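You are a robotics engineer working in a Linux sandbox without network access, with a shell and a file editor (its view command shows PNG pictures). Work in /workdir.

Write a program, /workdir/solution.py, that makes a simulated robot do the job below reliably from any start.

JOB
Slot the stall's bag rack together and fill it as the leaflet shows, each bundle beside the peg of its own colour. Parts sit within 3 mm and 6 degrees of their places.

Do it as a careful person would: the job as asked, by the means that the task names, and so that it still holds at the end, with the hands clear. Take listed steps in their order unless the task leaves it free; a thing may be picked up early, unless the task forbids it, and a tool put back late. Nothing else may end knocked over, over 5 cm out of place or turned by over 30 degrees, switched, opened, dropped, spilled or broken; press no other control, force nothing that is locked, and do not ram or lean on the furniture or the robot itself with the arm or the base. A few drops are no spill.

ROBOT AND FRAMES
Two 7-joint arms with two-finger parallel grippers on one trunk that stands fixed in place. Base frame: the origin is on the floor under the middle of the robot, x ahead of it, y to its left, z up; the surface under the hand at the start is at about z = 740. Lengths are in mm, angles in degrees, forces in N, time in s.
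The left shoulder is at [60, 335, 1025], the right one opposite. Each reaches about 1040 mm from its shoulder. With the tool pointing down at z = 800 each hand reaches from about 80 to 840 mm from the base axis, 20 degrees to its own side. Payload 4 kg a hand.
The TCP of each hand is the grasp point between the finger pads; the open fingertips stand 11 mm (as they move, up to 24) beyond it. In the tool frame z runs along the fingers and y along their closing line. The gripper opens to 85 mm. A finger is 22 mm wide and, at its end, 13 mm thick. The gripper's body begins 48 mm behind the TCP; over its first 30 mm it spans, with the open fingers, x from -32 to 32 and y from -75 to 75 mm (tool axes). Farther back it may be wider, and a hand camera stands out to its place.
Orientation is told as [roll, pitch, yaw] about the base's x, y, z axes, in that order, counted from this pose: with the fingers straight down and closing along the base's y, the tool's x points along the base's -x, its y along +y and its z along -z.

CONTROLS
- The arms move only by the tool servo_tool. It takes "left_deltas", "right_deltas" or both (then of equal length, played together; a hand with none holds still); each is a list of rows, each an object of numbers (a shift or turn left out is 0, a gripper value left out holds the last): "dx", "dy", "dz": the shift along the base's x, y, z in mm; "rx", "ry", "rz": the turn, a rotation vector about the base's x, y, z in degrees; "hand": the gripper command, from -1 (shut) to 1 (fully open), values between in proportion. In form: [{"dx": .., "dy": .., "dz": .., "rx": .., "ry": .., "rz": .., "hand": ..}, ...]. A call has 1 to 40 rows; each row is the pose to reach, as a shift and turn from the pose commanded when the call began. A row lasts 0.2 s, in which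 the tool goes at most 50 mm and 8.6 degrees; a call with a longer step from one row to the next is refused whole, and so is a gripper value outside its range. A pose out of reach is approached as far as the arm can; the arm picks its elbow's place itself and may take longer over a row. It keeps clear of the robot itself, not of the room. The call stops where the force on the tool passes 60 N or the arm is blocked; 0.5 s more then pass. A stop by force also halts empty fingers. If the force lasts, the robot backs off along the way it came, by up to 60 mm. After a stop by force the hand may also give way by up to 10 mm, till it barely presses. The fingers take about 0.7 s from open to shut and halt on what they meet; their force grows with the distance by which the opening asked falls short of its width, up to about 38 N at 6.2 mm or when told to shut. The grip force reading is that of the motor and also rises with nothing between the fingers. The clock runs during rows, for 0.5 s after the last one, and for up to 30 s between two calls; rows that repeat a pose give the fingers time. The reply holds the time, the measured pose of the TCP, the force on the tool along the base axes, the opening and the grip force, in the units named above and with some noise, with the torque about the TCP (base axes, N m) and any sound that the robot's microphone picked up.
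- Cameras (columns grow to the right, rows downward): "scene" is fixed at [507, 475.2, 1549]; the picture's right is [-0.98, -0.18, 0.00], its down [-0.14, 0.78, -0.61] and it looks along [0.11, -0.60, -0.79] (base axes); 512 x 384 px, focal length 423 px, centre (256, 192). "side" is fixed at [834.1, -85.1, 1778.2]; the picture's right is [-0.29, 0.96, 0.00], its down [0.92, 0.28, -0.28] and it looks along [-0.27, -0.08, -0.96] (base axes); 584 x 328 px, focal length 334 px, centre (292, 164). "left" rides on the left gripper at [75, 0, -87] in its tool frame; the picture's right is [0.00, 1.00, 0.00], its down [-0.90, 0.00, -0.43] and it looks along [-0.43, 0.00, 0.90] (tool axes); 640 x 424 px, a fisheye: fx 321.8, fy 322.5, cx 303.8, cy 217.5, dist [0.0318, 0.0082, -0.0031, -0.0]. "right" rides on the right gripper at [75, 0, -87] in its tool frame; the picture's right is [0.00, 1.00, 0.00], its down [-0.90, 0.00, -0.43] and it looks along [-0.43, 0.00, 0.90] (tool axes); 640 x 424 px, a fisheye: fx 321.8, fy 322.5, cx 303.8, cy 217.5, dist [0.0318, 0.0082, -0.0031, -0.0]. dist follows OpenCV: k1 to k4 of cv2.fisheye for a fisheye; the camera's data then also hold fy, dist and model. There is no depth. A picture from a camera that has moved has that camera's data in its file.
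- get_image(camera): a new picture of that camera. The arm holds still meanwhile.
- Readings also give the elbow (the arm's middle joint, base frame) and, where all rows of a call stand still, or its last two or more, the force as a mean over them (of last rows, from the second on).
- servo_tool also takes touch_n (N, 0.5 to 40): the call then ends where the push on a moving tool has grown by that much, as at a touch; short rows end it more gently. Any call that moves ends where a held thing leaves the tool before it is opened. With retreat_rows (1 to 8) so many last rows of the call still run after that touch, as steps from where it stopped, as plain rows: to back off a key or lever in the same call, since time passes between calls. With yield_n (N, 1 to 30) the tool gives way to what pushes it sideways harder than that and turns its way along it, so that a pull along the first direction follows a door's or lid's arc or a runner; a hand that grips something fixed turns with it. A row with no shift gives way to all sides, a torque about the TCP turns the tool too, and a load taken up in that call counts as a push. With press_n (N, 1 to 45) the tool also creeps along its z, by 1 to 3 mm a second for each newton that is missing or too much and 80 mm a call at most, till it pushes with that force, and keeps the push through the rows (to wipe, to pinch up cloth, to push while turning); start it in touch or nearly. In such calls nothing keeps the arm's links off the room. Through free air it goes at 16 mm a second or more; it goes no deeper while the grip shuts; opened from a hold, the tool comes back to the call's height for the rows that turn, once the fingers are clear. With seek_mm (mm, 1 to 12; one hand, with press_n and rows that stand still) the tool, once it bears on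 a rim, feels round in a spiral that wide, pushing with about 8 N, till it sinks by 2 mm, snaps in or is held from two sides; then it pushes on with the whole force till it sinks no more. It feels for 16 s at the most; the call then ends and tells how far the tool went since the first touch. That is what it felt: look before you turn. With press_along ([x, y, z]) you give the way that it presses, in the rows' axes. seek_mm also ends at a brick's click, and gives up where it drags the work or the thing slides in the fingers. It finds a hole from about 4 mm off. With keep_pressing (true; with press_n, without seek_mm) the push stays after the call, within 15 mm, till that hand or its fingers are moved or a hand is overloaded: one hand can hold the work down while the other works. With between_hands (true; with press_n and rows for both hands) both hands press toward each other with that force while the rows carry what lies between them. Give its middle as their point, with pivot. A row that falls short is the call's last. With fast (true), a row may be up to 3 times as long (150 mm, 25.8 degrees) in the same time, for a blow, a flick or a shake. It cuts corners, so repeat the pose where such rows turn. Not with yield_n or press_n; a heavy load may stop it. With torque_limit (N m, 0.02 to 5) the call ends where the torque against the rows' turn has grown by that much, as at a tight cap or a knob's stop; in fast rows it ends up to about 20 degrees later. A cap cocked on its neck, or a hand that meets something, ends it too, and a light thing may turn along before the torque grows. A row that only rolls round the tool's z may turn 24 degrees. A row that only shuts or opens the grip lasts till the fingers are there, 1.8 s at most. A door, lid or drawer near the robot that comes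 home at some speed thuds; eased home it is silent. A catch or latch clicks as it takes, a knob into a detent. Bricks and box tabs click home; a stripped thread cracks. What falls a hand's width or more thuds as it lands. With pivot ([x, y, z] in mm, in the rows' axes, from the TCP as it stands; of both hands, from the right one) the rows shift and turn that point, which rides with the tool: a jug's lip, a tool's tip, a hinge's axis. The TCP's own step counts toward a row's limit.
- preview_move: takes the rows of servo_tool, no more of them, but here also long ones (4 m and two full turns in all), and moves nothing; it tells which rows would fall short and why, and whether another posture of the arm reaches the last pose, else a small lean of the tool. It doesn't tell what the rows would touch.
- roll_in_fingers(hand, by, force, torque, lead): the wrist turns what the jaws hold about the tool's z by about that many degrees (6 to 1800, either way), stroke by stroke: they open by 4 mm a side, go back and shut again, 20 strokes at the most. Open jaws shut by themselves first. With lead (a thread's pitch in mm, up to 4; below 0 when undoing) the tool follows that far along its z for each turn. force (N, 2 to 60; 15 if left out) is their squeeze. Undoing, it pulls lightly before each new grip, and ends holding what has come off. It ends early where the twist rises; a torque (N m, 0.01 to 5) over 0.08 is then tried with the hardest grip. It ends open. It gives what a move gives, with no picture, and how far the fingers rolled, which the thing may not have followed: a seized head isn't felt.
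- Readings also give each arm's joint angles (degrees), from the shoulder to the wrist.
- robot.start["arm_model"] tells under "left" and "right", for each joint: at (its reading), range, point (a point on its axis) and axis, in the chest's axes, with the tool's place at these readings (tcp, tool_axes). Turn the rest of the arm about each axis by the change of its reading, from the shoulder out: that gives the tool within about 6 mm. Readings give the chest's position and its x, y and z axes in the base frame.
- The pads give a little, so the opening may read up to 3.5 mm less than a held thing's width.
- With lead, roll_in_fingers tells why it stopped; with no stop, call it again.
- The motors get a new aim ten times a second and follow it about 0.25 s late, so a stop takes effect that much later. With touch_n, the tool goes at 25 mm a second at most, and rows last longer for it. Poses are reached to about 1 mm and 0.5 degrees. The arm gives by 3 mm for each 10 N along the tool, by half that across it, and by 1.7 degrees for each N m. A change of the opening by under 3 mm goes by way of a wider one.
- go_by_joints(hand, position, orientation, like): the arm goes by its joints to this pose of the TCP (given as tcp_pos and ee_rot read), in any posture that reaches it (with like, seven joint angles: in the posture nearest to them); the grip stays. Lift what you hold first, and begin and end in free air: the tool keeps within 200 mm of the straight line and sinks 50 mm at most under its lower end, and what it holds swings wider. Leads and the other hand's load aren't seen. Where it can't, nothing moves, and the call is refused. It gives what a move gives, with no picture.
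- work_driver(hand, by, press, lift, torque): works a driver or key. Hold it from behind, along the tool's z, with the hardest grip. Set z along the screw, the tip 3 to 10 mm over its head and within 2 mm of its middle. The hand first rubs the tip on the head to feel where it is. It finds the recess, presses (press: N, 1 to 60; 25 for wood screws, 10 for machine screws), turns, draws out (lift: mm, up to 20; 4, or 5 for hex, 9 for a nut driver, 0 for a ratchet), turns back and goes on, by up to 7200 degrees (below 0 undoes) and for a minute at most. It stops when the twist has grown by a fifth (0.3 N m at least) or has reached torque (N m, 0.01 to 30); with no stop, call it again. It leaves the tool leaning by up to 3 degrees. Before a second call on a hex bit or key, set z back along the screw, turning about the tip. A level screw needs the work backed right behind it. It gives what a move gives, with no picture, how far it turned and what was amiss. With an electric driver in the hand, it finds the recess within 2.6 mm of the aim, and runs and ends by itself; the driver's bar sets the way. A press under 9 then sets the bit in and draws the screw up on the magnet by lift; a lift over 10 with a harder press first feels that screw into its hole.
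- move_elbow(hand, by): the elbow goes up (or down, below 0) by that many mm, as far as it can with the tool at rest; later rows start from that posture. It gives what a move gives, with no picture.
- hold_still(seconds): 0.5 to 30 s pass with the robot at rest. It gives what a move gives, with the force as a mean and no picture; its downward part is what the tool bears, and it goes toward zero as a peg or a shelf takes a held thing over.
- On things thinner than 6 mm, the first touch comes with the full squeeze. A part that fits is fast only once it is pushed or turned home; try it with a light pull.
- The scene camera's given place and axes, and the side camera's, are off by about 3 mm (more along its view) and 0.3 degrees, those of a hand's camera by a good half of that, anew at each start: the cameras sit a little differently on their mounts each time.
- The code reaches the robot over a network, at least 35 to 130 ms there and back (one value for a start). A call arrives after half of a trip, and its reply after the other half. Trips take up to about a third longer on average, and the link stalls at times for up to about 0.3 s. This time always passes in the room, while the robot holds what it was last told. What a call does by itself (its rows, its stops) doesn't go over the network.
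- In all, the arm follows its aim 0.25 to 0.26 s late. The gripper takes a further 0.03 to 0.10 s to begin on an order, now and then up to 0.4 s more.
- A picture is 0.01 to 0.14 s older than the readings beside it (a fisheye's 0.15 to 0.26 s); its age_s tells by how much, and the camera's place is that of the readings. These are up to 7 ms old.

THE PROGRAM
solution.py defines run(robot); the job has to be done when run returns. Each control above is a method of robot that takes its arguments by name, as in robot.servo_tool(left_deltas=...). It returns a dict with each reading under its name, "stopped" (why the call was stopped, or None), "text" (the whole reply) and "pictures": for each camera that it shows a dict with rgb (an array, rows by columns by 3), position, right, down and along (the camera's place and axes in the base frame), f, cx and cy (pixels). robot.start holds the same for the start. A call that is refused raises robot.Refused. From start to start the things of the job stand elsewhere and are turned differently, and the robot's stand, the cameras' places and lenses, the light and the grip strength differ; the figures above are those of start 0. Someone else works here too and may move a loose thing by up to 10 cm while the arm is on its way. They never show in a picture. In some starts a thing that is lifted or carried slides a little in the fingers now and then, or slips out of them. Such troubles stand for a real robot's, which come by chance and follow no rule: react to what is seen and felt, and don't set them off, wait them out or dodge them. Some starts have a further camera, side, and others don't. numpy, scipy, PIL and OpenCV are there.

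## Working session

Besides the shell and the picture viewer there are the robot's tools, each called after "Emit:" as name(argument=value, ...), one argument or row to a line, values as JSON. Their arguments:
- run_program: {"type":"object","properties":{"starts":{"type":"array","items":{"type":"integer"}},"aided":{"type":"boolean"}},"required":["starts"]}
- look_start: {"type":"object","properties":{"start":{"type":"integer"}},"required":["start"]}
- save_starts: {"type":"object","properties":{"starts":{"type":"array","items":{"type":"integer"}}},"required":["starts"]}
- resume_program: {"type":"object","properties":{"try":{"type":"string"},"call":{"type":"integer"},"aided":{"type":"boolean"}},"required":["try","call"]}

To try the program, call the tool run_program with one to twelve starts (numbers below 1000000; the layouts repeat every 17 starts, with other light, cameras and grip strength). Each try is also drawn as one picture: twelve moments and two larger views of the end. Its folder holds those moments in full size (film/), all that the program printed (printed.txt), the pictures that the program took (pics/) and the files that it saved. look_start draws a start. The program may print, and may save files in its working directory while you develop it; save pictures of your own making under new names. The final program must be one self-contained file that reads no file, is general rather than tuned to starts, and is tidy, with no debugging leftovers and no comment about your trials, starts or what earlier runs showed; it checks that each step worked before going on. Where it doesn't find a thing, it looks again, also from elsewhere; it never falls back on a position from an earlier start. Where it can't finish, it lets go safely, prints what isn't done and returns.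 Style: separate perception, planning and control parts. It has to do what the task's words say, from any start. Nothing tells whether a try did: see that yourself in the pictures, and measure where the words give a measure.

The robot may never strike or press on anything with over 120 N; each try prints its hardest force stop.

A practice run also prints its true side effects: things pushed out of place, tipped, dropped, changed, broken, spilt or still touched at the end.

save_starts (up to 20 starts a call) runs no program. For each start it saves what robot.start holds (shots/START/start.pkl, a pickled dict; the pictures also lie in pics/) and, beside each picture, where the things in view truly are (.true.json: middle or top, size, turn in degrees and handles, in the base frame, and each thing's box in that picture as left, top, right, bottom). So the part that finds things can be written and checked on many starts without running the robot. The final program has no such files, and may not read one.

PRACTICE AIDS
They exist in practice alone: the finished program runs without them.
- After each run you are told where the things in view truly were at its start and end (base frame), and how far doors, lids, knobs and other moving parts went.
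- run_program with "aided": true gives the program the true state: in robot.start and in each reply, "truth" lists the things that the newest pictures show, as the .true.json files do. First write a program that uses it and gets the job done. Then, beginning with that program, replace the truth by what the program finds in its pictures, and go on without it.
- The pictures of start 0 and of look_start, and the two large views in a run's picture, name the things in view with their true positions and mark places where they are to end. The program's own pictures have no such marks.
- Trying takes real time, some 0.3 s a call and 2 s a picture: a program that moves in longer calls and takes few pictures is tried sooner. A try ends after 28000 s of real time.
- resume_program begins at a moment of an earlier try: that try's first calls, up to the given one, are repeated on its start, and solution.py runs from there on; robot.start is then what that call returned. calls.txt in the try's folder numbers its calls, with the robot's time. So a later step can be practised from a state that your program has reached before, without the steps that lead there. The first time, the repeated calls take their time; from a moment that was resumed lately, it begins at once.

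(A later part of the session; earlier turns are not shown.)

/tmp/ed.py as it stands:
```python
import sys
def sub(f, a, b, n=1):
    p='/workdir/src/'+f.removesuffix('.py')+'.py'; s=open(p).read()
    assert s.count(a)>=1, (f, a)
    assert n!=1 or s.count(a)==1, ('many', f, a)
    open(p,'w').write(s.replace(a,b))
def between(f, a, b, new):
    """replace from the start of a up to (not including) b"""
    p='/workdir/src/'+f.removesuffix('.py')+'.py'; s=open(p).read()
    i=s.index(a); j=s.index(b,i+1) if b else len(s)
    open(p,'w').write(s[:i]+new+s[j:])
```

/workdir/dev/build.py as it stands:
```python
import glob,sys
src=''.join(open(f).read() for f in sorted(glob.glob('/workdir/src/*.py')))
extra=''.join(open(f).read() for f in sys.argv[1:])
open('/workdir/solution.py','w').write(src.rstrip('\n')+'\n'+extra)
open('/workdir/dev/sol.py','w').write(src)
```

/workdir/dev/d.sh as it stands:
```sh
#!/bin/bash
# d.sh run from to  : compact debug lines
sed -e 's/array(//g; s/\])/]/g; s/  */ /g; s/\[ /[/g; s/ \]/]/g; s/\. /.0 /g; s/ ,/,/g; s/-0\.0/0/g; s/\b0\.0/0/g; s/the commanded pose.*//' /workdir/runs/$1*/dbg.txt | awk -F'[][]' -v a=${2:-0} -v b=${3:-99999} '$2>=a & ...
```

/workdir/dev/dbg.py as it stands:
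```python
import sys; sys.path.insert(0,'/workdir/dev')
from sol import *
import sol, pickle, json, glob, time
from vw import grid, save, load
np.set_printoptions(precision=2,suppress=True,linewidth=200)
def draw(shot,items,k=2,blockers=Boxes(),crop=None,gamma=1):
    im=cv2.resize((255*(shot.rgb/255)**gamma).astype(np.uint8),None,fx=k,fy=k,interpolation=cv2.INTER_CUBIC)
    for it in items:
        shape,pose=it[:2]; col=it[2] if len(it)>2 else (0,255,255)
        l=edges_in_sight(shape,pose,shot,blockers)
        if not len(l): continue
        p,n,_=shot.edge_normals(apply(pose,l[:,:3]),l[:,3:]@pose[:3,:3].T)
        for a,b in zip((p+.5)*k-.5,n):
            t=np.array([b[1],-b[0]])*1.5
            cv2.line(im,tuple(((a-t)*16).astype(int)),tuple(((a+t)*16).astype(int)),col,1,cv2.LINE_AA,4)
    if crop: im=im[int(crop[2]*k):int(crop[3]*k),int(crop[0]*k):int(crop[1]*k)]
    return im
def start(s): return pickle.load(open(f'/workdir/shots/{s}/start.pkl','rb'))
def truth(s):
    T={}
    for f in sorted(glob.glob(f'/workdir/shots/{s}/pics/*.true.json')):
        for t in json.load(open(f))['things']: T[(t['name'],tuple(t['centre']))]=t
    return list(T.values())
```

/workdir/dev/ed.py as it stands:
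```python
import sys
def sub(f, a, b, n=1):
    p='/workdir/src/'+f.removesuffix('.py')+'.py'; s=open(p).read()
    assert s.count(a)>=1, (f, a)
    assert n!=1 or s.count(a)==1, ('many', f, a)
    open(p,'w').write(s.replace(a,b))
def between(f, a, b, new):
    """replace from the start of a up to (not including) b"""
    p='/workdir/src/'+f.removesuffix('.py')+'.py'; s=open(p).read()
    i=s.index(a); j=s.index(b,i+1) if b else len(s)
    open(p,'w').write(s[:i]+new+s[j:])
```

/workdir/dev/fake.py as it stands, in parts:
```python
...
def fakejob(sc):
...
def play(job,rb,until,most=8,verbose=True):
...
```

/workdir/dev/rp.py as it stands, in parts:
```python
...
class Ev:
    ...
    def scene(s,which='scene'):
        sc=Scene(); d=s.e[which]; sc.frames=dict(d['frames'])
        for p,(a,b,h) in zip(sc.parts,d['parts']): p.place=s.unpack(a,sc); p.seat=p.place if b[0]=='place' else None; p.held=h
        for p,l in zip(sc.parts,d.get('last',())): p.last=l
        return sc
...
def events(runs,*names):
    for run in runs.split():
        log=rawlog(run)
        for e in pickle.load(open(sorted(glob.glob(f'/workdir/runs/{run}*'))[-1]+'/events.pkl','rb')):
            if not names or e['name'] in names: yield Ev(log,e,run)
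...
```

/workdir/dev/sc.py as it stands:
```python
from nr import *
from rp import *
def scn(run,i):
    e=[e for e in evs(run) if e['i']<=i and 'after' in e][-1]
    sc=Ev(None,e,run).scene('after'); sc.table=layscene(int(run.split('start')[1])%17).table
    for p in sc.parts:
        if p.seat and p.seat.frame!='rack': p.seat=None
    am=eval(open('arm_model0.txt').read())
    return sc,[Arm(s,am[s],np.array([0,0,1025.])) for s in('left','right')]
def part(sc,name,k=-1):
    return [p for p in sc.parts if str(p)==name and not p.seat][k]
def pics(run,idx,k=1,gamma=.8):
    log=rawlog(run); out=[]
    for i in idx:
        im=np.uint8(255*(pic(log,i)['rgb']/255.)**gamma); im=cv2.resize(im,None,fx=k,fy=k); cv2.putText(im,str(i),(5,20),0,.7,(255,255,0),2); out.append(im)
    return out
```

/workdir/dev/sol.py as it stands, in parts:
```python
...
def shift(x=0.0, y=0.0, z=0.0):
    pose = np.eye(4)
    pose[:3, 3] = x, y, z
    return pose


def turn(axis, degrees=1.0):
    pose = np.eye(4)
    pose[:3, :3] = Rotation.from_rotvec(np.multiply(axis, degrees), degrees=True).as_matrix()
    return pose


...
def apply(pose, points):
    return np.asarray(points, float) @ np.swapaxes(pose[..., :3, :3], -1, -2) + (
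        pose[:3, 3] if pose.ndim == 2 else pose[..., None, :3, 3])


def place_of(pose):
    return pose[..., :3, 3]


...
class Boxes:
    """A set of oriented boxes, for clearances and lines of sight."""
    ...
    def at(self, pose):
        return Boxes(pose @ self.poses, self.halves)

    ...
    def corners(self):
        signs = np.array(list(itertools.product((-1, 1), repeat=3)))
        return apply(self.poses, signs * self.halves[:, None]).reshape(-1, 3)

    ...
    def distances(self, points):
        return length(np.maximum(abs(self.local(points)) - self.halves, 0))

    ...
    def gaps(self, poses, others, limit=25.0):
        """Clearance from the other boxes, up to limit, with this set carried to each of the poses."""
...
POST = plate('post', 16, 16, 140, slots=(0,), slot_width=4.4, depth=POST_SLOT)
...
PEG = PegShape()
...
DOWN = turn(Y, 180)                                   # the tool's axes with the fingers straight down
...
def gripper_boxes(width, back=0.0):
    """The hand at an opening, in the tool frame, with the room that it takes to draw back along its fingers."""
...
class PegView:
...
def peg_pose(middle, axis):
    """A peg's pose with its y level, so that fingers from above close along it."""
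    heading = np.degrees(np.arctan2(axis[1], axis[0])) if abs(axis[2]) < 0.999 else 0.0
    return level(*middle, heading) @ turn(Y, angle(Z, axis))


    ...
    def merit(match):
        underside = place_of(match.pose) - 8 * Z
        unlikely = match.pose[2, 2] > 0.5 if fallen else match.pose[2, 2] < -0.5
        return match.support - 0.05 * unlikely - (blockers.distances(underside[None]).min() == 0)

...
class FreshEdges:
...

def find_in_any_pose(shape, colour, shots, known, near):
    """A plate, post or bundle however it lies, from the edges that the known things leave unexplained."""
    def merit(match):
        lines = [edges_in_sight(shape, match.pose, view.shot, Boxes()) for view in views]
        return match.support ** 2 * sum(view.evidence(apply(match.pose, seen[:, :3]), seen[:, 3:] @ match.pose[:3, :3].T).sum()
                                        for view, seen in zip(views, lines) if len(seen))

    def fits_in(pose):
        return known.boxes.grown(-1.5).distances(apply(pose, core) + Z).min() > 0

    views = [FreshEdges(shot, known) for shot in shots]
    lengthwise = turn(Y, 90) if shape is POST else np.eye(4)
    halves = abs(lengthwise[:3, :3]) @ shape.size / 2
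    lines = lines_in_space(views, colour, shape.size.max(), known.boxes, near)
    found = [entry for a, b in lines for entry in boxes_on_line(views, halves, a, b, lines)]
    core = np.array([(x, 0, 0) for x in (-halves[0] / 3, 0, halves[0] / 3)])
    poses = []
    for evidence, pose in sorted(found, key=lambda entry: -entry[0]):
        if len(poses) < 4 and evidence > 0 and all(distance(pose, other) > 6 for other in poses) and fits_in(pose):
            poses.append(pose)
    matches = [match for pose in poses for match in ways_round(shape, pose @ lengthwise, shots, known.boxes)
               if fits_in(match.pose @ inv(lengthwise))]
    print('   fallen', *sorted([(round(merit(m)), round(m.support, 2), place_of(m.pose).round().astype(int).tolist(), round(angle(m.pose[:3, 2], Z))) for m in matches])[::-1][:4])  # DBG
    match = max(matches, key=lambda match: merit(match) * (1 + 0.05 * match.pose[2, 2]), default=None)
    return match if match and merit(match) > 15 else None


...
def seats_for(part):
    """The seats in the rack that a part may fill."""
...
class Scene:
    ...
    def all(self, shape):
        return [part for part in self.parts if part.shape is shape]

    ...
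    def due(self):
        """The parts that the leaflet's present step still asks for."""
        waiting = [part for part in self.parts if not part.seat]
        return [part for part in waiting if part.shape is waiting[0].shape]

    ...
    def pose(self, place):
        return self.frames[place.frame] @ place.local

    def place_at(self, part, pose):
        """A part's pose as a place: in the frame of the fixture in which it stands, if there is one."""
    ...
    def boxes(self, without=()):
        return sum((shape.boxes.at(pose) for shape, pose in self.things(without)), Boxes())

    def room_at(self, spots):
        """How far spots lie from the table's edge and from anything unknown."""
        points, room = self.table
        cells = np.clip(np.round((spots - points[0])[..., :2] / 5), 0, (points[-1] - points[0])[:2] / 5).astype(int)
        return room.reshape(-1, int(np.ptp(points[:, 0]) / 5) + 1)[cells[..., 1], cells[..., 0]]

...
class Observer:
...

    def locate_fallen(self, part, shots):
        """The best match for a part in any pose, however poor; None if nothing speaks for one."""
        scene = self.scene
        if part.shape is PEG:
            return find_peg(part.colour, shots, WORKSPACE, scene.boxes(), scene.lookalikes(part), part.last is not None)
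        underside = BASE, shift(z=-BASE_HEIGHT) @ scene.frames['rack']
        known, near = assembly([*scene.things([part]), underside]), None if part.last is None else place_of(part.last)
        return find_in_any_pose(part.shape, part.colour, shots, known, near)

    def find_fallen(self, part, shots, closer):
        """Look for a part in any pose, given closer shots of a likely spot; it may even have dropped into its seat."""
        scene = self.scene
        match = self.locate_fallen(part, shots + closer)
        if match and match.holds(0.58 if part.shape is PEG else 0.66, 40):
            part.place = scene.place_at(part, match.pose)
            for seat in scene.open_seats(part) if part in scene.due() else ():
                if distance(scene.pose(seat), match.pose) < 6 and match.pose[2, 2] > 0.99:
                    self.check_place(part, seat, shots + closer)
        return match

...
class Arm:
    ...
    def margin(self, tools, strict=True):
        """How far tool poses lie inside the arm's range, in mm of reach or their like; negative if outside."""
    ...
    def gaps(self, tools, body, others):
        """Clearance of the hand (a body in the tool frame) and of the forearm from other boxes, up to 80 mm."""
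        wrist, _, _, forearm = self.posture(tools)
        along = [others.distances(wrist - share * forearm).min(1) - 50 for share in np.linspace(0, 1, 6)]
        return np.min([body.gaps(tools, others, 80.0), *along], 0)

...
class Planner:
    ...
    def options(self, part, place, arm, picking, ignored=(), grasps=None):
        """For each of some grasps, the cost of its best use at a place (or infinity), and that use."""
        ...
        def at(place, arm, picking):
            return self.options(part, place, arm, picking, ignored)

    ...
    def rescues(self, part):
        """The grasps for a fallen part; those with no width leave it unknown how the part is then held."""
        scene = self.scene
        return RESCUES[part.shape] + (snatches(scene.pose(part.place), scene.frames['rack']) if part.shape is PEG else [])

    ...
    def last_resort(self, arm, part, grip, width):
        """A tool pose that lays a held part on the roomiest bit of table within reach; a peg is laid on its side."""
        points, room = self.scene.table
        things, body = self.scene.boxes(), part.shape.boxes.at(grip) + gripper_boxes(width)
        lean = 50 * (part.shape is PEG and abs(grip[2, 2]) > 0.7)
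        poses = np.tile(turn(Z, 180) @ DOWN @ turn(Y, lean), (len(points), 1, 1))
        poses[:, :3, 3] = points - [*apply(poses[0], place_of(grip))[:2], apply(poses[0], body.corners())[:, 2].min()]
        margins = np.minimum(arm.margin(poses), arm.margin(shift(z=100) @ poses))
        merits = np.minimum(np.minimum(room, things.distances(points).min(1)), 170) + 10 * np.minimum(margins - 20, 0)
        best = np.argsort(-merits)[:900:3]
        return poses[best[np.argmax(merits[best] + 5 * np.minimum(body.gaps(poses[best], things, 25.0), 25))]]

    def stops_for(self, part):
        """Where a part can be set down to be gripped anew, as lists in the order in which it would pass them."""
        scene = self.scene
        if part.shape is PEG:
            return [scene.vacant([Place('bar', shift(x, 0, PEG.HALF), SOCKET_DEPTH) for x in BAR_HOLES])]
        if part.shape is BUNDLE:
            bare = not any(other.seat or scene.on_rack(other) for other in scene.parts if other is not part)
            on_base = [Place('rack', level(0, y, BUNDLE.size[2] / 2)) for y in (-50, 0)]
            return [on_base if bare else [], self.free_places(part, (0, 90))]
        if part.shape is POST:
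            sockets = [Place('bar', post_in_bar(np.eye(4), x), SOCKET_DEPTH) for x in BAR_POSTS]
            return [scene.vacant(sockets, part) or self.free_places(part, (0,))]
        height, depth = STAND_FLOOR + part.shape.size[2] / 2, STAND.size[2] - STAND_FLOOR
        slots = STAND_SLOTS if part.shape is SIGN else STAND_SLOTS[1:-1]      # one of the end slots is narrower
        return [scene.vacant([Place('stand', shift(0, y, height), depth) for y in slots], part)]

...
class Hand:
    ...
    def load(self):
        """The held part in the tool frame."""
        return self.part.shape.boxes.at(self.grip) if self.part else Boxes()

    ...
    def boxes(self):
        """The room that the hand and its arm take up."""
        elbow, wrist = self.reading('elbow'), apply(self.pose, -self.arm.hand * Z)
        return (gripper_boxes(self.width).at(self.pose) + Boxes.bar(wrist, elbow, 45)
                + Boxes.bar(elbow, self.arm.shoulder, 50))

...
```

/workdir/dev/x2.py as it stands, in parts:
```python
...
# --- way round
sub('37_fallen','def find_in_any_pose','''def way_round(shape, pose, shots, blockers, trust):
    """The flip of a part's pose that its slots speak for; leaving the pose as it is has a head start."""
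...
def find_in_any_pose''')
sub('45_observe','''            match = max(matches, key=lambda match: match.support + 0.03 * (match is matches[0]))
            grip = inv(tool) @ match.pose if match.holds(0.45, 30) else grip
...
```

```bash
cd /workdir/dev; export OMP_NUM_THREADS=1; python3 - <<'E'
from ed import *
sub('37_fallen','def find_in_any_pose(shape, colour, shots, known, near):','def find_in_any_pose(shape, colour, shots, known, near, least):')
sub('37_fallen','merit(match) > 15 else','merit(match) > least else')
sub('45_observe','''    def locate_fallen(self, part, shots):
        """The best match for a part in any pose, however poor; None if nothing speaks for one."""''','''    def locate_fallen(self, part, shots, least=15):
        """The best match for a part in any pose; None if less than the least evidence speaks for one."""''')
sub('45_observe','shots, known, near)','shots, known, near, least)')
sub('45_observe','self.locate_fallen(part, shots + closer)','self.locate_fallen(part, shots + closer, 60)')
E
cd ..; python3 dev/build.py dev/wrap.py; cd dev
cat > c7.py <<'E'
from sc import *
from fake import *
C=[('019_start91',550,None),('019_start92',416,'red peg'),('019_start92',531,'red peg'),('019_start97',669,'post'),('019_start101',488,'purple peg')]
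for k in eval(sys.argv[1]):
    run,i,name=C[k]; sc,arms=scn(run,i)
    if name=='post':
        p=[q for q in sc.all(POST) if not q.seat][0]; ev=[e for e in events(run,'find_fallen') if e.i==i][0]; s2,ob,a=ev.load(); sol.print=lambda *a:None; m=ob.locate_fallen(a[0],a[1]+a[2],60); p.place=sc.place_at(p,m.pose)
    elif run=='019_start101':
        p=part(sc,name); p.seat=None; p.place=sc.place_at(p,peg_pose(place_of(sc.pose(seats_for(p)[0]))+[3,3,-2],np.array([0.7,0.7,0])))
    else: p=part(sc,name) if name else [q for q in sc.all(PEG) if not q.seat and q.place and sc.pose(q.place)[2,2]<0][0]
    job,rb=fakejob(sc); t0=time.time(); print(k,p,place_of(sc.pose(p.place)).round(),sc.pose(p.place)[:3,2].round(1),p.place.frame,p.place.awry,flush=True)
    try: ok,out=play(job,rb,lambda:p.seat or not p.place and not p.held,most=8)
    except Exception: traceback.print_exc(); continue
    print('  ',p,ok,'t',round(rb.t),'cpu',round(time.time()-t0)); print('\n'.join('    '+o[:150] for o in out),flush=True)
E
(timeout 400 python3 c7.py "[1,2]" > /tmp/c7.txt 2>&1 &); timeout 400 python3 c7.py "[0,3,4]"; cat /tmp/c7.txt
```

```text
0 purple peg [ 502. -521.  750.] [ 0.  0. -1.] table False
   purple peg False t 26 cpu 29
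    purple peg right w0 c106 pad[ 0  0 -3] z[ 0. -0.  1.] y[-0.3 -1.   0. ] lean 0 o28
      SETBACK the purple peg had to be laid down
      SETBACK no way was found to bring the purple peg into the rack
3 post [ 521. -136.  833.] [-0.1 -0.   1. ] table True
   post True t 37 cpu 1
    post right w16 c0 pad[ 2  0 42] z[ 0.7  0.  -0.7] y[0. 1. 0.] lean 46 o36
    post right w16 c0 pad[ 2  0 42] z[ 0.7  0.  -0.7] y[-0.  1. -0.] -> rack[ 60. 132.  56.]
4 purple peg [ 396. -141.  772.] [0.7 0.7 0. ] table False
   purple peg True t 114 cpu 25
    purple peg right w0 c114 pad[-3 -4 -8] z[ 1.  0. -0.] y[-0.   0.7 -0.7] lean 0 o40
      SETBACK the purple peg had to be laid down
    purple peg right w19 c14 pad[-2  0  5] z[ 1.  0. -0.] y[0. 1. 0.] lean 0 o32
    purple peg left w8 c55 pad[ -3   0 -27] z[0.9 0.  0.5] y[0. 1. 0.] OFFER [ 588.  -18. 1054.] z[-0.   0.7 -0.7] take z[ 0.1 -0.7 -0.7]
    purple peg right w19 c28 pad[0 0 5] z[-0.2  0.  -1. ] y[0. 1. 0.] OFFER [ 604.   27. 1056.] z[ 0.2 -0.9 -0.5] take z[ 0.2  0.9 -0.5] -> rack[122. -24.
1 red peg [ 468. -220.  770.] [-0. -0.  1.] bar False
   red peg True t 72 cpu 54
    post right w16 c2 pad[ 0  0 42] z[ 0.  0. -1.] y[-1.  0.  0.] lean 0 o36 -> table[ 750. -380.  810.]
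    red peg right w19 c5 pad[0 0 5] z[ 0.2  0.  -1. ] y[0. 1. 0.] lean 10 o32 -> rack[122.  72.  10.]
2 red peg [ 467. -218.  769.] [0. 0. 1.] bar False
```

```bash
cd /workdir/dev; export OMP_NUM_THREADS=1; cat /tmp/c7.txt | tail -3; cat > c8.py <<'E'
from sc import *
from fake import *
sc,arms=scn('019_start91',550); p=[q for q in sc.all(PEG) if not q.seat and q.place and sc.pose(q.place)[2,2]<0][0]
job,rb=fakejob(sc)
ok,out=play(job,rb,lambda:False,most=1); print(out)
print(place_of(p.last).round(),p.last[:3,2].round(2),place_of(sc.pose(p.place)).round(),sc.pose(p.place)[:3,2].round(2),[str(q) for q in sc.due()])
print([(str(q),place_of(sc.pose(q.place)).round().tolist()) for q in sc.parts if q.place and not q.seat])
pl=job.planner
for g,arm in itertools.product(pl.rescues(p),pl.arms):
    c,_=pl.options(p,p.place,arm,True,(),g); print(g.width,g.openings,arm.side,np.isfinite(c).sum())
print(sc.room_at(place_of(sc.pose(p.place))))
E
python3 c8.py
```

```text
    post right w16 c2 pad[ 0  0 42] z[ 0.  0. -1.] y[-1.  0.  0.] lean 0 o36 -> table[ 750. -380.  810.]
    red peg right w19 c5 pad[0 0 5] z[ 0.2  0.  -1. ] y[0. 1. 0.] lean 10 o32 -> rack[122.  72.  10.]
2 red peg [ 467. -218.  769.] [0. 0. 1.] bar False
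['purple peg right w0 c106 pad[ 0  0 -3] z[ 0. -0.  1.] y[-0.3 -1.   0. ] lean 0 o28', '  SETBACK the purple peg had to be laid down']
[ 970. -560.  739.] [ 0.77  0.   -0.64] [ 970. -560.  750.] [1. 0. 0.] ['purple peg']
[('purple peg', [970.0, -560.0, 750.0]), ('post', [722.0, -270.0, 815.0]), ('post', [774.0, -270.0, 815.0]), ('sign', [794.0, 174.0, 779.0]), ('red bundle', [627.0, -426.0, 792.0]), ('green bundle', [836.0, -358.0, 792.0]), ('purple bundle', [527.0, -395.0, 792.0]), ('orange bundle', [705.0, -397.0, 792.0])]
8.0 (18.0, 26.0) left 0
8.0 (18.0, 26.0) right 0
19.0 (26.0, 32.0) left 0
19.0 (26.0, 32.0) right 0
0.0 (44.0,) left 0
0.0 (44.0,) right 0
0.0 (40.0,) left 0
0.0 (40.0,) right 0
0.0 (36.0,) left 0
0.0 (36.0,) right 0
0.0 (32.0,) left 0
0.0 (32.0,) right 0
0.0 (28.0,) left 0
0.0 (28.0,) right 0
5.0
```

```bash
cd /workdir/dev; export OMP_NUM_THREADS=1; python3 - <<'E'
from ed import *
between('55_plan','        lean = 50 * (part.shape is PEG','    def stops_for','''        def strain(poses):
            return np.maximum(20 - np.minimum(arm.margin(poses), arm.margin(shift(z=100) @ poses)), 0)

        def over(spots, axes):
            poses = np.tile(axes, (len(spots), 1, 1))
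            poses[:, :3, 3] = spots - [*apply(axes, place_of(grip))[:2], apply(axes, body.corners())[:, 2].min()]
            return poses

        stances = [turn(Z, 180) @ DOWN]
        merits = np.minimum(np.minimum(room, things.distances(points).min(1)), 170) - 10 * strain(over(points, stances[0]))
        best = np.argsort(-merits)[:900:3]
        if part.shape is PEG and abs(grip[2, 2]) > 0.7:
            stances = [turn(Z, yaw) @ DOWN @ turn(Y, lean) for yaw in range(90, 271, 30) for lean in (50, -50)]
        poses = np.concatenate([over(points[best], axes) for axes in stances])
        merits = np.tile(merits[best], len(stances)) - 10 * strain(poses) + 5 * np.minimum(body.gaps(poses, things, 25.0), 25)
        return poses[merits.argmax()]

''')
sub('55_plan','''        points, room = self.scene.table
        things, body = self.scene.boxes(), part.shape.boxes.at(grip) + gripper_boxes(width)
        def strain''','''        def strain''')
sub('55_plan','''        stances = [turn(Z, 180) @ DOWN]
''','''        (points, room), stances = self.scene.table, [turn(Z, 180) @ DOWN]
        things, body = self.scene.boxes(), part.shape.boxes.at(grip) + gripper_boxes(width)
''')
E
cd ..; python3 dev/build.py dev/wrap.py; cd dev; cat /tmp/c7.txt | tail -3;  python3 c8.py | head -2;  timeout 400 python3 c7.py "[0]"
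```

```text
    post right w16 c0 pad[ 0  0 42] z[-0.  0. -1.] y[ 1. -0. -0.] -> bar[78.  0. 56.]
    post right w16 c2 pad[ 0  0 42] z[ 0.  0. -1.] y[-1.  0.  0.] lean 0 o36 -> table[ 750. -380.  810.]
    red peg right w19 c5 pad[0 0 5] z[ 0.2  0.  -1. ] y[0. 1. 0.] lean 10 o32 -> rack[122.  72.  10.]
['purple peg right w0 c106 pad[ 0  0 -3] z[ 0. -0.  1.] y[-0.3 -1.   0. ] lean 0 o28', '  SETBACK the purple peg had to be laid down']
[ 505. -520.  739.] [ 0.    0.77 -0.64] [ 505. -520.  750.] [0. 1. 0.] ['purple peg']
0 purple peg [ 502. -521.  750.] [ 0.  0. -1.] table False
   purple peg True t 127 cpu 100
    purple peg right w0 c106 pad[ 0  0 -3] z[ 0. -0.  1.] y[-0.3 -1.   0. ] lean 0 o28
      SETBACK the purple peg had to be laid down
    purple peg right w19 c10 pad[2 0 5] z[-1.  0. -0.] y[0. 1. 0.] lean 0 o32
    purple peg left w8 c53 pad[  3   0 -27] z[-0.9  0.   0.5] y[0. 1. 0.] OFFER [ 437.  -15. 1044.] z[-0.2  0.9 -0.3] take z[ 0.4 -0.2 -0.9]
    purple peg right w19 c26 pad[0 0 5] z[-0.2  0.  -1. ] y[0. 1. 0.] OFFER [ 440.   27. 1006.] z[-0.2 -0.6 -0.8] take z[-0.2  1.  -0. ] -> rack[122. -24.
```

```bash
cd /workdir; pkill -f c7.py; cp -r src dev/src_bak6; rm -rf /tmp/slots; python3 dev/build.py dev/wrap.py; grep -c "PLANS" solution.py; du -sh runs; df -h . | tail -1
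```

```text
0
4.3G	runs
/dev/vda        252G  6.0G   76G   8% /
```

Emit:
run_program(
  starts=[109,112,118,106,116,115,114],
  aided=true,
)

```text
start 109: the program ran to its end; ended at 1200 s after 570 calls; force stops 0; side effects: none; picture: runs/020_start109/film.png
truly, at the start (base frame, mm): rack base middle [528.0, -44.0, 751.0], turned -94.0 degrees; cross wall middle [360.0, 225.0, 778.0], turned -90.0 degrees; cross wall middle [400.0, 225.0, 778.0], turned -90.0 degrees; cross wall middle [440.0, 225.0, 778.0], turned -90.0 degrees; cross wall middle [480.0, 225.0, 778.0], turned -90.0 degrees; cross wall middle [520.0, 225.0, 778.0], turned -90.0 degrees; slotted side middle [560.0, 225.0, 780.0], turned -90.0 degrees; slotted side middle [600.0, 225.0, 780.0], turned -90.0 degrees; stall sign middle [642.0, 225.0, 781.0], turned -90.0 degrees; sign post middle [571.0, -220.0, 816.0], turned -90.0 degrees; sign post middle [623.0, -220.0, 816.0], turned -90.0 degrees; orange bag bundle middle [545.0, -396.0, 791.0], turned -77.0 degrees; orange marker peg middle [415.0, -220.0, 763.0], turned -90.0 degrees; purple bag bundle middle [397.0, -395.0, 791.0], turned -90.0 degrees; purple marker peg middle [504.0, -267.0, 749.0], turned -169.0 degrees; green bag bundle middle [677.0, -345.0, 791.0], turned 78.0 degrees
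truly, at the end (base frame, mm): rack base middle [528.0, -44.0, 751.0], turned -94.0 degrees; cross wall middle [421.0, -21.0, 794.0], turned 86.0 degrees; cross wall middle [468.0, -24.0, 794.0], turned 85.0 degrees; cross wall middle [612.0, -34.0, 794.0], turned 86.0 degrees; cross wall middle [564.0, -31.0, 794.0], turned -95.0 degrees; cross wall middle [516.0, -28.0, 794.0], turned 86.0 degrees; slotted side middle [509.0, -116.0, 782.0], turned -4.0 degrees; slotted side middle [523.0, 61.0, 782.0], turned -4.0 degrees; stall sign middle [647.0, -38.0, 885.0], turned 86.0 degrees; sign post middle [652.0, 22.0, 818.0], turned -94.0 degrees; sign post middle [643.0, -98.0, 818.0], turned 85.0 degrees; orange bag bundle middle [446.0, -23.0, 813.0], turned 85.0 degrees; orange marker peg middle [436.0, -144.0, 765.0], turned 177.0 degrees; purple bag bundle middle [493.0, -27.0, 813.0], turned 85.0 degrees; purple marker peg middle [483.0, -147.0, 765.0], turned -171.0 degrees; green bag bundle middle [540.0, -28.0, 813.0], turned -95.0 degrees
Done: the rack is built and filled.
real 1958 cpu 276 calls 571

start 112: the program ran to its end; ended at 1473 s after 679 calls; force stops 0; side effects: none; picture: runs/020_start112/film.png
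truly, at the start (base frame, mm): rack base middle [537.0, 14.0, 751.0], turned -91.0 degrees; cross wall middle [410.0, 275.0, 778.0], turned -90.0 degrees; cross wall middle [450.0, 275.0, 778.0], turned -90.0 degrees; cross wall middle [490.0, 275.0, 778.0], turned -90.0 degrees; cross wall middle [530.0, 275.0, 778.0], turned -90.0 degrees; cross wall middle [570.0, 275.0, 778.0], turned -90.0 degrees; slotted side middle [610.0, 275.0, 780.0], turned -90.0 degrees; slotted side middle [650.0, 275.0, 780.0], turned -90.0 degrees; stall sign middle [692.0, 275.0, 781.0], turned -90.0 degrees; sign post middle [621.0, -170.0, 816.0], turned -90.0 degrees; sign post middle [673.0, -170.0, 816.0], turned -90.0 degrees; orange bag bundle middle [571.0, -347.0, 791.0], turned -76.0 degrees; orange marker peg middle [465.0, -170.0, 763.0], turned -90.0 degrees; purple bag bundle middle [422.0, -334.0, 791.0], turned 104.0 degrees; purple marker peg middle [550.0, -130.0, 749.0], turned -177.0 degrees; green bag bundle middle [700.0, -333.0, 791.0], turned -58.0 degrees
truly, at the end (base frame, mm): rack base middle [532.0, 14.0, 751.0], turned -91.0 degrees; cross wall middle [424.0, 30.0, 794.0], turned -91.0 degrees; cross wall middle [472.0, 29.0, 794.0], turned -91.0 degrees; cross wall middle [616.0, 28.0, 794.0], turned 89.0 degrees; cross wall middle [568.0, 28.0, 794.0], turned 89.0 degrees; cross wall middle [520.0, 29.0, 794.0], turned 89.0 degrees; slotted side middle [519.0, -59.0, 782.0], turned -1.0 degrees; slotted side middle [521.0, 118.0, 782.0], turned -1.0 degrees; stall sign middle [651.0, 27.0, 885.0], turned 89.0 degrees; sign post middle [652.0, 88.0, 818.0], turned -91.0 degrees; sign post middle [651.0, -32.0, 818.0], turned -91.0 degrees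; orange bag bundle middle [447.0, 32.0, 813.0], turned 89.0 degrees; orange marker peg middle [447.0, -91.0, 765.0], turned 149.0 degrees; purple bag bundle middle [495.0, 30.0, 813.0], turned -91.0 degrees; purple marker peg middle [495.0, -92.0, 765.0], turned 171.0 degrees; green bag bundle middle [543.0, 27.0, 813.0], turned 89.0 degrees
Setback: the red peg has moved
Done: the rack is built and filled.
real 2295 cpu 326 calls 680

start 118: the program ran to its end; ended at 1856 s after 819 calls; force stops 0; side effects: none; picture: runs/020_start118/film.png
truly, at the start (base frame, mm): rack base middle [431.0, -38.0, 751.0], turned -90.0 degrees; cross wall middle [310.0, 225.0, 778.0], turned -90.0 degrees; cross wall middle [350.0, 225.0, 778.0], turned -90.0 degrees; cross wall middle [390.0, 225.0, 778.0], turned -90.0 degrees; cross wall middle [430.0, 225.0, 778.0], turned -90.0 degrees; cross wall middle [470.0, 225.0, 778.0], turned -90.0 degrees; slotted side middle [510.0, 225.0, 780.0], turned -90.0 degrees; slotted side middle [550.0, 225.0, 780.0], turned -90.0 degrees; stall sign middle [592.0, 225.0, 781.0], turned -90.0 degrees; sign post middle [521.0, -220.0, 816.0], turned -90.0 degrees; sign post middle [573.0, -220.0, 816.0], turned -90.0 degrees; orange bag bundle middle [479.0, -355.0, 791.0], turned -90.0 degrees; orange marker peg middle [362.0, -180.0, 749.0], turned -4.0 degrees; purple bag bundle middle [325.0, -407.0, 791.0], turned -104.0 degrees; purple marker peg middle [462.0, -256.0, 752.0], turned -163.0 degrees; green bag bundle middle [680.0, -344.0, 791.0], turned -79.0 degrees
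truly, at the end (base frame, mm): rack base middle [430.0, -40.0, 751.0], turned -90.0 degrees; cross wall middle [321.0, -25.0, 794.0], turned 90.0 degrees; cross wall middle [369.0, -25.0, 794.0], turned -90.0 degrees; cross wall middle [417.0, -25.0, 794.0], turned -90.0 degrees; cross wall middle [465.0, -25.0, 794.0], turned -90.0 degrees; cross wall middle [513.0, -25.0, 794.0], turned -90.0 degrees; slotted side middle [417.0, -114.0, 782.0], turned 0.0 degrees; slotted side middle [417.0, 63.0, 782.0], turned 0.0 degrees; stall sign middle [548.0, -24.0, 885.0], turned 90.0 degrees; sign post middle [548.0, 36.0, 818.0], turned -90.0 degrees; sign post middle [549.0, -84.0, 818.0], turned 90.0 degrees; orange bag bundle middle [347.0, -24.0, 813.0], turned 89.0 degrees; orange marker peg middle [345.0, -147.0, 765.0], turned 45.0 degrees; purple bag bundle middle [394.0, -24.0, 813.0], turned 90.0 degrees; purple marker peg middle [393.0, -147.0, 765.0], turned 46.0 degrees; green bag bundle middle [440.0, -27.0, 813.0], turned 90.0 degrees
Setback: the orange peg had to be laid down
LOST red bundle width 0.0 at [ 419. -382.  973.]
Setback: the red bundle slipped out
Setback: the purple peg has moved
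Setback: the wall does not go in
OFF wall [ 5.7  0.6  0.1  0.  -0.   0.1]
Setback: the wall does not sit right
Done: the rack is built and filled.
real 2868 cpu 536 calls 820

start 106: the program ran to its end; ended at 1575 s after 692 calls; force stops 0; side effects: none; picture: runs/020_start106/film.png
truly, at the start (base frame, mm): rack base middle [589.0, 13.0, 751.0], turned -90.0 degrees; cross wall middle [460.0, 275.0, 778.0], turned -90.0 degrees; cross wall middle [500.0, 275.0, 778.0], turned -90.0 degrees; cross wall middle [540.0, 275.0, 778.0], turned -90.0 degrees; cross wall middle [580.0, 275.0, 778.0], turned -90.0 degrees; cross wall middle [620.0, 275.0, 778.0], turned -90.0 degrees; slotted side middle [660.0, 275.0, 780.0], turned -90.0 degrees; slotted side middle [700.0, 275.0, 780.0], turned -90.0 degrees; stall sign middle [742.0, 275.0, 781.0], turned -90.0 degrees; sign post middle [671.0, -170.0, 816.0], turned -90.0 degrees; sign post middle [723.0, -170.0, 816.0], turned -90.0 degrees; orange bag bundle middle [641.0, -307.0, 791.0], turned -119.0 degrees; orange marker peg middle [515.0, -170.0, 763.0], turned -90.0 degrees; purple bag bundle middle [445.0, -311.0, 791.0], turned -92.0 degrees; purple marker peg middle [623.0, -269.0, 749.0], turned -5.0 degrees; green bag bundle middle [871.0, -288.0, 791.0], turned -96.0 degrees
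truly, at the end (base frame, mm): rack base middle [588.0, 11.0, 751.0], turned -91.0 degrees; cross wall middle [623.0, 26.0, 794.0], turned 89.0 degrees; cross wall middle [576.0, 27.0, 794.0], turned -91.0 degrees; cross wall middle [671.0, 26.0, 794.0], turned -91.0 degrees; cross wall middle [480.0, 28.0, 794.0], turned 89.0 degrees; cross wall middle [528.0, 28.0, 794.0], turned -91.0 degrees; slotted side middle [574.0, -62.0, 782.0], turned 179.0 degrees; slotted side middle [577.0, 115.0, 782.0], turned 179.0 degrees; stall sign middle [707.0, 24.0, 885.0], turned -91.0 degrees; sign post middle [708.0, 85.0, 818.0], turned -91.0 degrees; sign post middle [706.0, -36.0, 818.0], turned -91.0 degrees; orange bag bundle middle [505.0, 27.0, 813.0], turned -91.0 degrees; orange marker peg middle [501.0, -95.0, 765.0], turned -90.0 degrees; purple bag bundle middle [552.0, 28.0, 813.0], turned 89.0 degrees; purple marker peg middle [549.0, -95.0, 765.0], turned -39.0 degrees; green bag bundle middle [599.0, 28.0, 813.0], turned -91.0 degrees
Setback: the green peg had to be laid down
Done: the rack is built and filled.
real 2351 cpu 390 calls 693

start 116: the program ran to its end; ended at 1752 s after 787 calls; force stops 0; side effects: none; picture: runs/020_start116/film.png
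truly, at the start (base frame, mm): rack base middle [481.0, -38.0, 751.0], turned -90.0 degrees; cross wall middle [360.0, 225.0, 778.0], turned -90.0 degrees; cross wall middle [400.0, 225.0, 778.0], turned -90.0 degrees; cross wall middle [440.0, 225.0, 778.0], turned -90.0 degrees; cross wall middle [480.0, 225.0, 778.0], turned -90.0 degrees; cross wall middle [520.0, 224.0, 778.0], turned -91.0 degrees; slotted side middle [560.0, 225.0, 780.0], turned -90.0 degrees; slotted side middle [600.0, 225.0, 780.0], turned -90.0 degrees; stall sign middle [642.0, 225.0, 781.0], turned -90.0 degrees; sign post middle [571.0, -220.0, 816.0], turned -90.0 degrees; sign post middle [623.0, -220.0, 816.0], turned -90.0 degrees; orange bag bundle middle [519.0, -414.0, 791.0], turned 90.0 degrees; orange marker peg middle [423.0, -185.0, 757.0], turned -19.0 degrees; purple bag bundle middle [390.0, -403.0, 791.0], turned -95.0 degrees; purple marker peg middle [517.0, -183.0, 749.0], turned -1.0 degrees; green bag bundle middle [735.0, -316.0, 791.0], turned 102.0 degrees
truly, at the end (base frame, mm): rack base middle [481.0, -38.0, 751.0], turned -90.0 degrees; cross wall middle [372.0, -23.0, 794.0], turned 90.0 degrees; cross wall middle [420.0, -23.0, 794.0], turned -90.0 degrees; cross wall middle [468.0, -23.0, 794.0], turned 90.0 degrees; cross wall middle [564.0, -24.0, 794.0], turned 90.0 degrees; cross wall middle [516.0, -24.0, 794.0], turned -90.0 degrees; slotted side middle [467.0, -112.0, 782.0], turned 0.0 degrees; slotted side middle [468.0, 65.0, 782.0], turned 0.0 degrees; stall sign middle [600.0, -24.0, 885.0], turned 90.0 degrees; sign post middle [600.0, -84.0, 818.0], turned 90.0 degrees; sign post middle [600.0, 36.0, 818.0], turned 90.0 degrees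; orange bag bundle middle [396.0, -22.0, 813.0], turned -90.0 degrees; orange marker peg middle [396.0, -145.0, 765.0], turned 161.0 degrees; purple bag bundle middle [443.0, -22.0, 813.0], turned 90.0 degrees; purple marker peg middle [444.0, -145.0, 765.0], turned 69.0 degrees; green bag bundle middle [493.0, -27.0, 813.0], turned -90.0 degrees
Setback: the purple peg had to be laid down
LOST purple peg width 0.1 at [ 486. -146.  939.]
Setback: the purple peg slipped out
LOST post width 0.0 at [603.  38. 920.]
Setback: the post slipped out
FOUND post (array([607.,  40., 796.]), array([0.27, 0.67, 0.69]), 'table', True, 70)
LOST green bundle width 0.1 at [ 714. -317. 1044.]
Setback: the green bundle slipped out
Done: the rack is built and filled.
real 2563 cpu 463 calls 788

start 115: the program ran to its end; ended at 3143 s after 1363 calls; force stops 0; side effects: none; picture: runs/020_start115/film.png
truly, at the start (base frame, mm): rack base middle [543.0, -54.0, 751.0], turned 90.0 degrees; cross wall middle [360.0, 225.0, 778.0], turned -90.0 degrees; cross wall middle [400.0, 225.0, 778.0], turned -90.0 degrees; cross wall middle [440.0, 225.0, 778.0], turned -90.0 degrees; cross wall middle [480.0, 222.0, 778.0], turned -89.0 degrees; cross wall middle [520.0, 225.0, 778.0], turned -90.0 degrees; slotted side middle [560.0, 225.0, 780.0], turned -90.0 degrees; slotted side middle [600.0, 225.0, 780.0], turned -90.0 degrees; stall sign middle [642.0, 225.0, 781.0], turned -90.0 degrees; sign post middle [571.0, -220.0, 816.0], turned -90.0 degrees; sign post middle [623.0, -220.0, 816.0], turned -90.0 degrees; orange bag bundle middle [513.0, -357.0, 791.0], turned -91.0 degrees; orange marker peg middle [415.0, -220.0, 763.0], turned -90.0 degrees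; purple bag bundle middle [388.0, -381.0, 791.0], turned -94.0 degrees; purple marker peg middle [519.0, -220.0, 763.0], turned -90.0 degrees; green bag bundle middle [750.0, -295.0, 791.0], turned 174.0 degrees
truly, at the end (base frame, mm): rack base middle [543.0, -54.0, 751.0], turned 90.0 degrees; cross wall middle [604.0, -69.0, 794.0], turned 90.0 degrees; cross wall middle [652.0, -69.0, 794.0], turned 90.0 degrees; cross wall middle [557.0, -69.0, 794.0], turned 90.0 degrees; cross wall middle [461.0, -70.0, 794.0], turned -90.0 degrees; cross wall middle [508.0, -69.0, 794.0], turned 90.0 degrees; slotted side middle [556.0, 19.0, 782.0], turned 0.0 degrees; slotted side middle [557.0, -158.0, 782.0], turned -180.0 degrees; stall sign middle [425.0, -69.0, 885.0], turned -90.0 degrees; sign post middle [424.0, -10.0, 818.0], turned -90.0 degrees; sign post middle [425.0, -130.0, 818.0], turned -90.0 degrees; orange bag bundle middle [630.0, -69.0, 813.0], turned -90.0 degrees; orange marker peg middle [628.0, 53.0, 765.0], turned 64.0 degrees; purple bag bundle middle [582.0, -68.0, 813.0], turned -89.0 degrees; purple marker peg middle [580.0, 53.0, 765.0], turned 105.0 degrees; green bag bundle middle [532.0, -67.0, 813.0], turned 91.0 degrees
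Setback: the orange peg is no longer in its place
Setback: the orange peg has moved
Setback: the orange peg has moved
Setback: the orange peg is no longer in its place
Setback: the orange peg has moved
Setback: the orange peg is no longer in its place
Setback: the orange peg could not be lifted
Setback: the orange peg is no longer in its place
Setback: the orange peg has moved
Setback: the orange peg had to be laid down
Setback: the orange peg has moved
Setback: the orange peg has moved
Setback: the orange peg had to be laid down
OFF orange peg [   1.4    0.8    0.  -125.2    3.1  126.4]
Setback: the orange peg does not sit right
Setback: the red peg is no longer in its place
Setback: the red peg could not be lifted
Setback: the red peg is no longer in its place
Setback: the red peg has moved
Setback: the orange peg is no longer in its place
Setback: the orange peg has moved
Setback: the orange peg is no longer in its place
Setback: the orange peg could not be lifted
Setback: the orange peg is no longer in its place
Setback: the orange peg has moved
Setback: no way was found to bring the orange peg into the rack
Setback: no way was found to bring the orange peg into the rack
Setback: no way was found to bring the orange peg into the rack
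Setback: no way was found to bring the orange peg into the rack
Setback: no way was found to bring the orange peg into the rack
Setback: no way was found to bring the orange peg into the rack
Not done; not in the rack: orange peg.
real 3880 cpu 704 calls 1364

start 114: the program ran to its end; ended at 1339 s after 619 calls; force stops 0; side effects: none; picture: runs/020_start114/film.png
truly, at the start (base frame, mm): rack base middle [427.0, -83.0, 751.0], turned -88.0 degrees; cross wall middle [310.0, 175.0, 778.0], turned -90.0 degrees; cross wall middle [350.0, 175.0, 778.0], turned -90.0 degrees; cross wall middle [390.0, 175.0, 778.0], turned -90.0 degrees; cross wall middle [430.0, 175.0, 778.0], turned -90.0 degrees; cross wall middle [470.0, 175.0, 778.0], turned -90.0 degrees; slotted side middle [510.0, 175.0, 780.0], turned -90.0 degrees; slotted side middle [550.0, 175.0, 780.0], turned -90.0 degrees; stall sign middle [592.0, 175.0, 781.0], turned -90.0 degrees; sign post middle [521.0, -270.0, 816.0], turned -90.0 degrees; sign post middle [573.0, -270.0, 816.0], turned -90.0 degrees; orange bag bundle middle [481.0, -439.0, 791.0], turned -73.0 degrees; orange marker peg middle [365.0, -270.0, 763.0], turned -90.0 degrees; purple bag bundle middle [333.0, -451.0, 791.0], turned 83.0 degrees; purple marker peg middle [459.0, -232.0, 749.0], turned 4.0 degrees; green bag bundle middle [665.0, -367.0, 791.0], turned 13.0 degrees
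truly, at the end (base frame, mm): rack base middle [425.0, -81.0, 751.0], turned -89.0 degrees; cross wall middle [316.0, -70.0, 794.0], turned -89.0 degrees; cross wall middle [364.0, -68.0, 794.0], turned -89.0 degrees; cross wall middle [508.0, -64.0, 794.0], turned 91.0 degrees; cross wall middle [460.0, -66.0, 794.0], turned -89.0 degrees; cross wall middle [412.0, -67.0, 794.0], turned -89.0 degrees; slotted side middle [415.0, -155.0, 782.0], turned 2.0 degrees; slotted side middle [410.0, 22.0, 782.0], turned -178.0 degrees; stall sign middle [543.0, -64.0, 885.0], turned -89.0 degrees; sign post middle [542.0, -4.0, 818.0], turned -88.0 degrees; sign post middle [545.0, -124.0, 818.0], turned 91.0 degrees; orange bag bundle middle [341.0, -68.0, 813.0], turned 91.0 degrees; orange marker peg middle [343.0, -191.0, 765.0], turned 136.0 degrees; purple bag bundle middle [386.0, -64.0, 813.0], turned -89.0 degrees; purple marker peg middle [391.0, -189.0, 765.0], turned -155.0 degrees; green bag bundle middle [436.0, -66.0, 813.0], turned 92.0 degrees
LOST purple bundle width 0.1 at [ 332. -449.  999.]
Setback: the purple bundle slipped out
Done: the rack is built and filled.
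real 2159 cpu 328 calls 620
```

```bash
cd /workdir/dev; export OMP_NUM_THREADS=1; grep -n "no longer" ../runs/020_start115/dbg.txt | head -3; W=170 ./d.sh 020_start115 | grep -v register | grep -E "verify|confirm|Setback|MOVE|missing|FOUND" | awk -F'[][]' '$2>480 && $2<760' | head -70
```

```text
330:[513] Setback: the orange peg is no longer in its place
363:[575] Setback: the orange peg is no longer in its place
396:[637] Setback: the orange peg is no longer in its place
[482] verify purple bundle 0.68 164 [1.7 0.9 0.1 0.6 -0.1 0.3]
[482] MOVE orange bundle right pick ('rack', [0, -72.0, 52.0], np.float64(33.0)) pad [0 0 32.] [0 0 -1.] 19 t 1032.0
[484] confirm orange bundle (0.94, 63, [-0.7, 0.1, -0.1, 0, 0, 0.2])
[504] verify orange bundle 0.7 168 [-0.1 -1.1 -0.3 0.1 0.2 0.]
[513] confirm red peg None
[513] confirm green peg None
[513] verify purple peg 0.94 34 [0.9 0.7 0 0.2 -0.2 0.]
[513] confirm orange peg None
[513] Setback: the orange peg is no longer in its place
[535] confirm post (0.94, 32, [1.5, -0.7, 0, 0, 0, 0.2])
[535] confirm post (0.63, 122, [-1.2, -0.5, -0.1, 0.4, 0.3, 0.1])
[535] confirm sign (0.67, 163, [-0.6, 1.0, 0.1, 0.4, 0, -0.])
[535] missing [] ['table', 'rack', 'leaflet', 'bar', 'stand']
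[535] MOVE orange peg left pick None pad [2.0 0 -27.] [-0.5 0 0.9] 7 t 1134.5
[537] confirm orange peg (0.4, 47, [0.8, 0.8, -7.6, 17.4, -66.2, 11.1])
[537] Setback: the orange peg has moved
[537] MOVE orange peg left pick None pad [-3.0 0 -27.] [0.9 0 0.5] 7 t 1152.7
[539] confirm orange peg (0.89, 27, [1.6, 0, 1.9, -72.2, -66.3, 72.6])
[539] Setback: the orange peg has moved
[539] MOVE orange peg left pick ('rack', [122.0, -72.0, 10.0], 0) pad [0 0 5.] [-0.2 0 -1.] 5 t 1157.0
[542] confirm orange peg (1.0, 17, [-0.2, -1.4, 0, 0, 0, 0.])
[545] confirm orange peg (0.77, 22, [0.1, -0.1, 0, 0, 0, 0.])
[567] verify orange peg 0.76 42 [-0.1 0.3 -0.8 0.1 0 0.]
[575] confirm red peg None
[575] confirm green peg None
[575] verify purple peg 0.88 33 [0.9 0.8 0 0.4 -0.2 0.]
[575] confirm orange peg None
[575] Setback: the orange peg is no longer in its place
[598] confirm post (0.88, 17, [0.8, -0.9, 0, 0, 0, -0.])
[598] confirm post (0.89, 36, [1.6, 3.6, 0, 0, 0, -0.1])
[598] confirm sign (0.67, 113, [0.4, 2.0, 0.1, -0.6, 0, -1.])
[598] missing [] ['table', 'rack', 'leaflet', 'bar', 'stand']
[598] MOVE orange peg left pick None pad [-2.0 0 -27.] [0.5 0 0.9] 8 t 1271.1
[601] confirm orange peg (1.0, 28, [0.8, -2.8, 0.3, 0, -179.1, -1.9])
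[601] Setback: the orange peg has moved
[601] MOVE orange peg left pick ('rack', [122.0, -72.0, 10.0], 0) pad [0 0 5.] [-0.2 0 -1.] 5 t 1292.6
[603] confirm orange peg (0.94, 32, [-0.1, 0.6, 0, 0, 0, 0.])
[606] confirm orange peg (0.81, 31, [0.8, 0.1, -0.1, 0, 0, 0.])
[629] verify orange peg 0.85 53 [-0.3 -0.5 -0.2 -0.6 -0.9 -0.]
[637] confirm red peg None
[637] confirm green peg None
[637] verify purple peg 0.94 34 [1.1 0.7 0.4 0.2 -0.1 0.]
[637] confirm orange peg None
[637] Setback: the orange peg is no longer in its place
[659] confirm post (0.83, 24, [-2.7, -4.2, 0, 0, 0, -0.1])
[659] confirm post (0.64, 75, [0, -0.3, -0.1, 0.2, -0.1, -0.3])
[659] confirm sign (0.72, 167, [1.1, 2.4, 0.3, 3.3, -0.1, -0.2])
[659] missing [] ['table', 'rack', 'leaflet', 'bar', 'stand']
[659] MOVE orange peg left pick None pad [3.0 0 -27.] [-0.9 0 0.5] 11 t 1396.8
[661] confirm orange peg (0.61, 51, [0.1, -2.1, -0.2, 0, 0, -0.])
[668] Setback: the orange peg could not be lifted
[693] confirm orange peg (0.92, 78, [-0.3, 2.6, 1.1, 0, -180.0, 0.9])
[693] confirm post (0.92, 39, [1.5, -0.5, 0, 0, 0, 0.2])
[693] confirm post (0.64, 78, [-1.2, 0.6, 0, 0, -0.1, -0.2])
[693] confirm sign (0.78, 150, [0.2, 1.8, -0.2, 0.3, -0.1, -0.3])
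[693] missing [] ['table', 'rack', 'leaflet', 'bar', 'stand']
[693] MOVE orange peg left pick ('rack', [122.0, -72.0, 10.0], 0) pad [0 0 5.] [-0.2 0 -1.] 5 t 1496.1
[696] confirm orange peg (1.0, 17, [-1.1, -1.0, 0, 0, 0, -0.])
[699] confirm orange peg (0.91, 23, [1.3, -1.1, 0, 0, 0, 0.])
[720] verify orange peg 0.79 42 [-0.7 -0.1 -0.2 -0.2 0.2 -0.]
[727] confirm red peg None
[727] confirm green peg None
[727] verify purple peg 0.89 36 [0.8 0.5 0.3 0.2 -0.2 0.]
[727] confirm orange peg None
[727] Setback: the orange peg is no longer in its place
[750] confirm post None
[750] confirm post (0.7, 46, [1.2, 3.1, 0, 0, 0, -0.])
[750] confirm sign (0.83, 107, [0.5, 1.8, 0.1, -0.6, 0, -0.6])
[750] missing [] ['table', 'rack', 'leaflet', 'bar', 'stand']
[750] MOVE orange peg left pick None pad [2.0 0 -27.] [-0.5 0 0.9] 13 t 1620.7
```

```bash
cd /workdir/dev; export OMP_NUM_THREADS=1; cat > c9.py <<'E'
from rp import *
from sc import pics
ev=[e for e in events('020_start115','confirm') if e.i==513][-1]
sc,ob,(p,shots)=ev.load(); ims=[]
for s in shots:
    im=draw(s,[(PEG,sc.pose(q.place),(0,255,255)) for q in sc.all(PEG)],k=1,blockers=Boxes(),gamma=.8); ims.append(im)
ims+= [i[...,::1] for i in pics('020_start115',[537,539,542])]
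print([i.shape for i in ims])
cv2.imwrite('/workdir/v/a.png',np.vstack([np.hstack(ims[:3]),np.hstack(ims[3:6])])[...,::-1])
for e in events('020_start115','find_missing'):
    if e.i in (535,598,659):
        s2=e.scene('after'); q=part=[q for q in s2.all(PEG) if q.colour=='orange'][0]; print(e.i,place_of(s2.pose(q.place)).round(1),s2.pose(q.place)[:3,2].round(2),q.place.frame)
E
python3 c9.py; grep -n "def draw" -A14 dbg.py
```

```text
[(424, 640, 3), (424, 640, 3), (424, 640, 3), (424, 640, 3), (424, 640, 3), (424, 640, 3)]
535 [627.8  51.6 765.6] [ 0.11 -0.39 -0.91] table
598 [627.6  54.6 769.5] [ 0.  0. -1.] table
659 [628.  54. 770.] [ 0.  0. -1.] table
6:def draw(shot,items,k=2,blockers=Boxes(),crop=None,gamma=1):
7-    im=cv2.resize((255*(shot.rgb/255)**gamma).astype(np.uint8),None,fx=k,fy=k,interpolation=cv2.INTER_CUBIC)
8-    for it in items:
9-        shape,pose=it[:2]; col=it[2] if len(it)>2 else (0,255,255)
10-        l=edges_in_sight(shape,pose,shot,blockers)
11-        if not len(l): continue
12-        p,n,_=shot.edge_normals(apply(pose,l[:,:3]),l[:,3:]@pose[:3,:3].T)
13-        for a,b in zip((p+.5)*k-.5,n):
14-            t=np.array([b[1],-b[0]])*1.5
15-            cv2.line(im,tuple(((a-t)*16).astype(int)),tuple(((a+t)*16).astype(int)),col,1,cv2.LINE_AA,4)
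16-    if crop: im=im[int(crop[2]*k):int(crop[3]*k),int(crop[0]*k):int(crop[1]*k)]
17-    return im
18-def start(s): return pickle.load(open(f'/workdir/shots/{s}/start.pkl','rb'))
19-def truth(s):
20-    T={}
```

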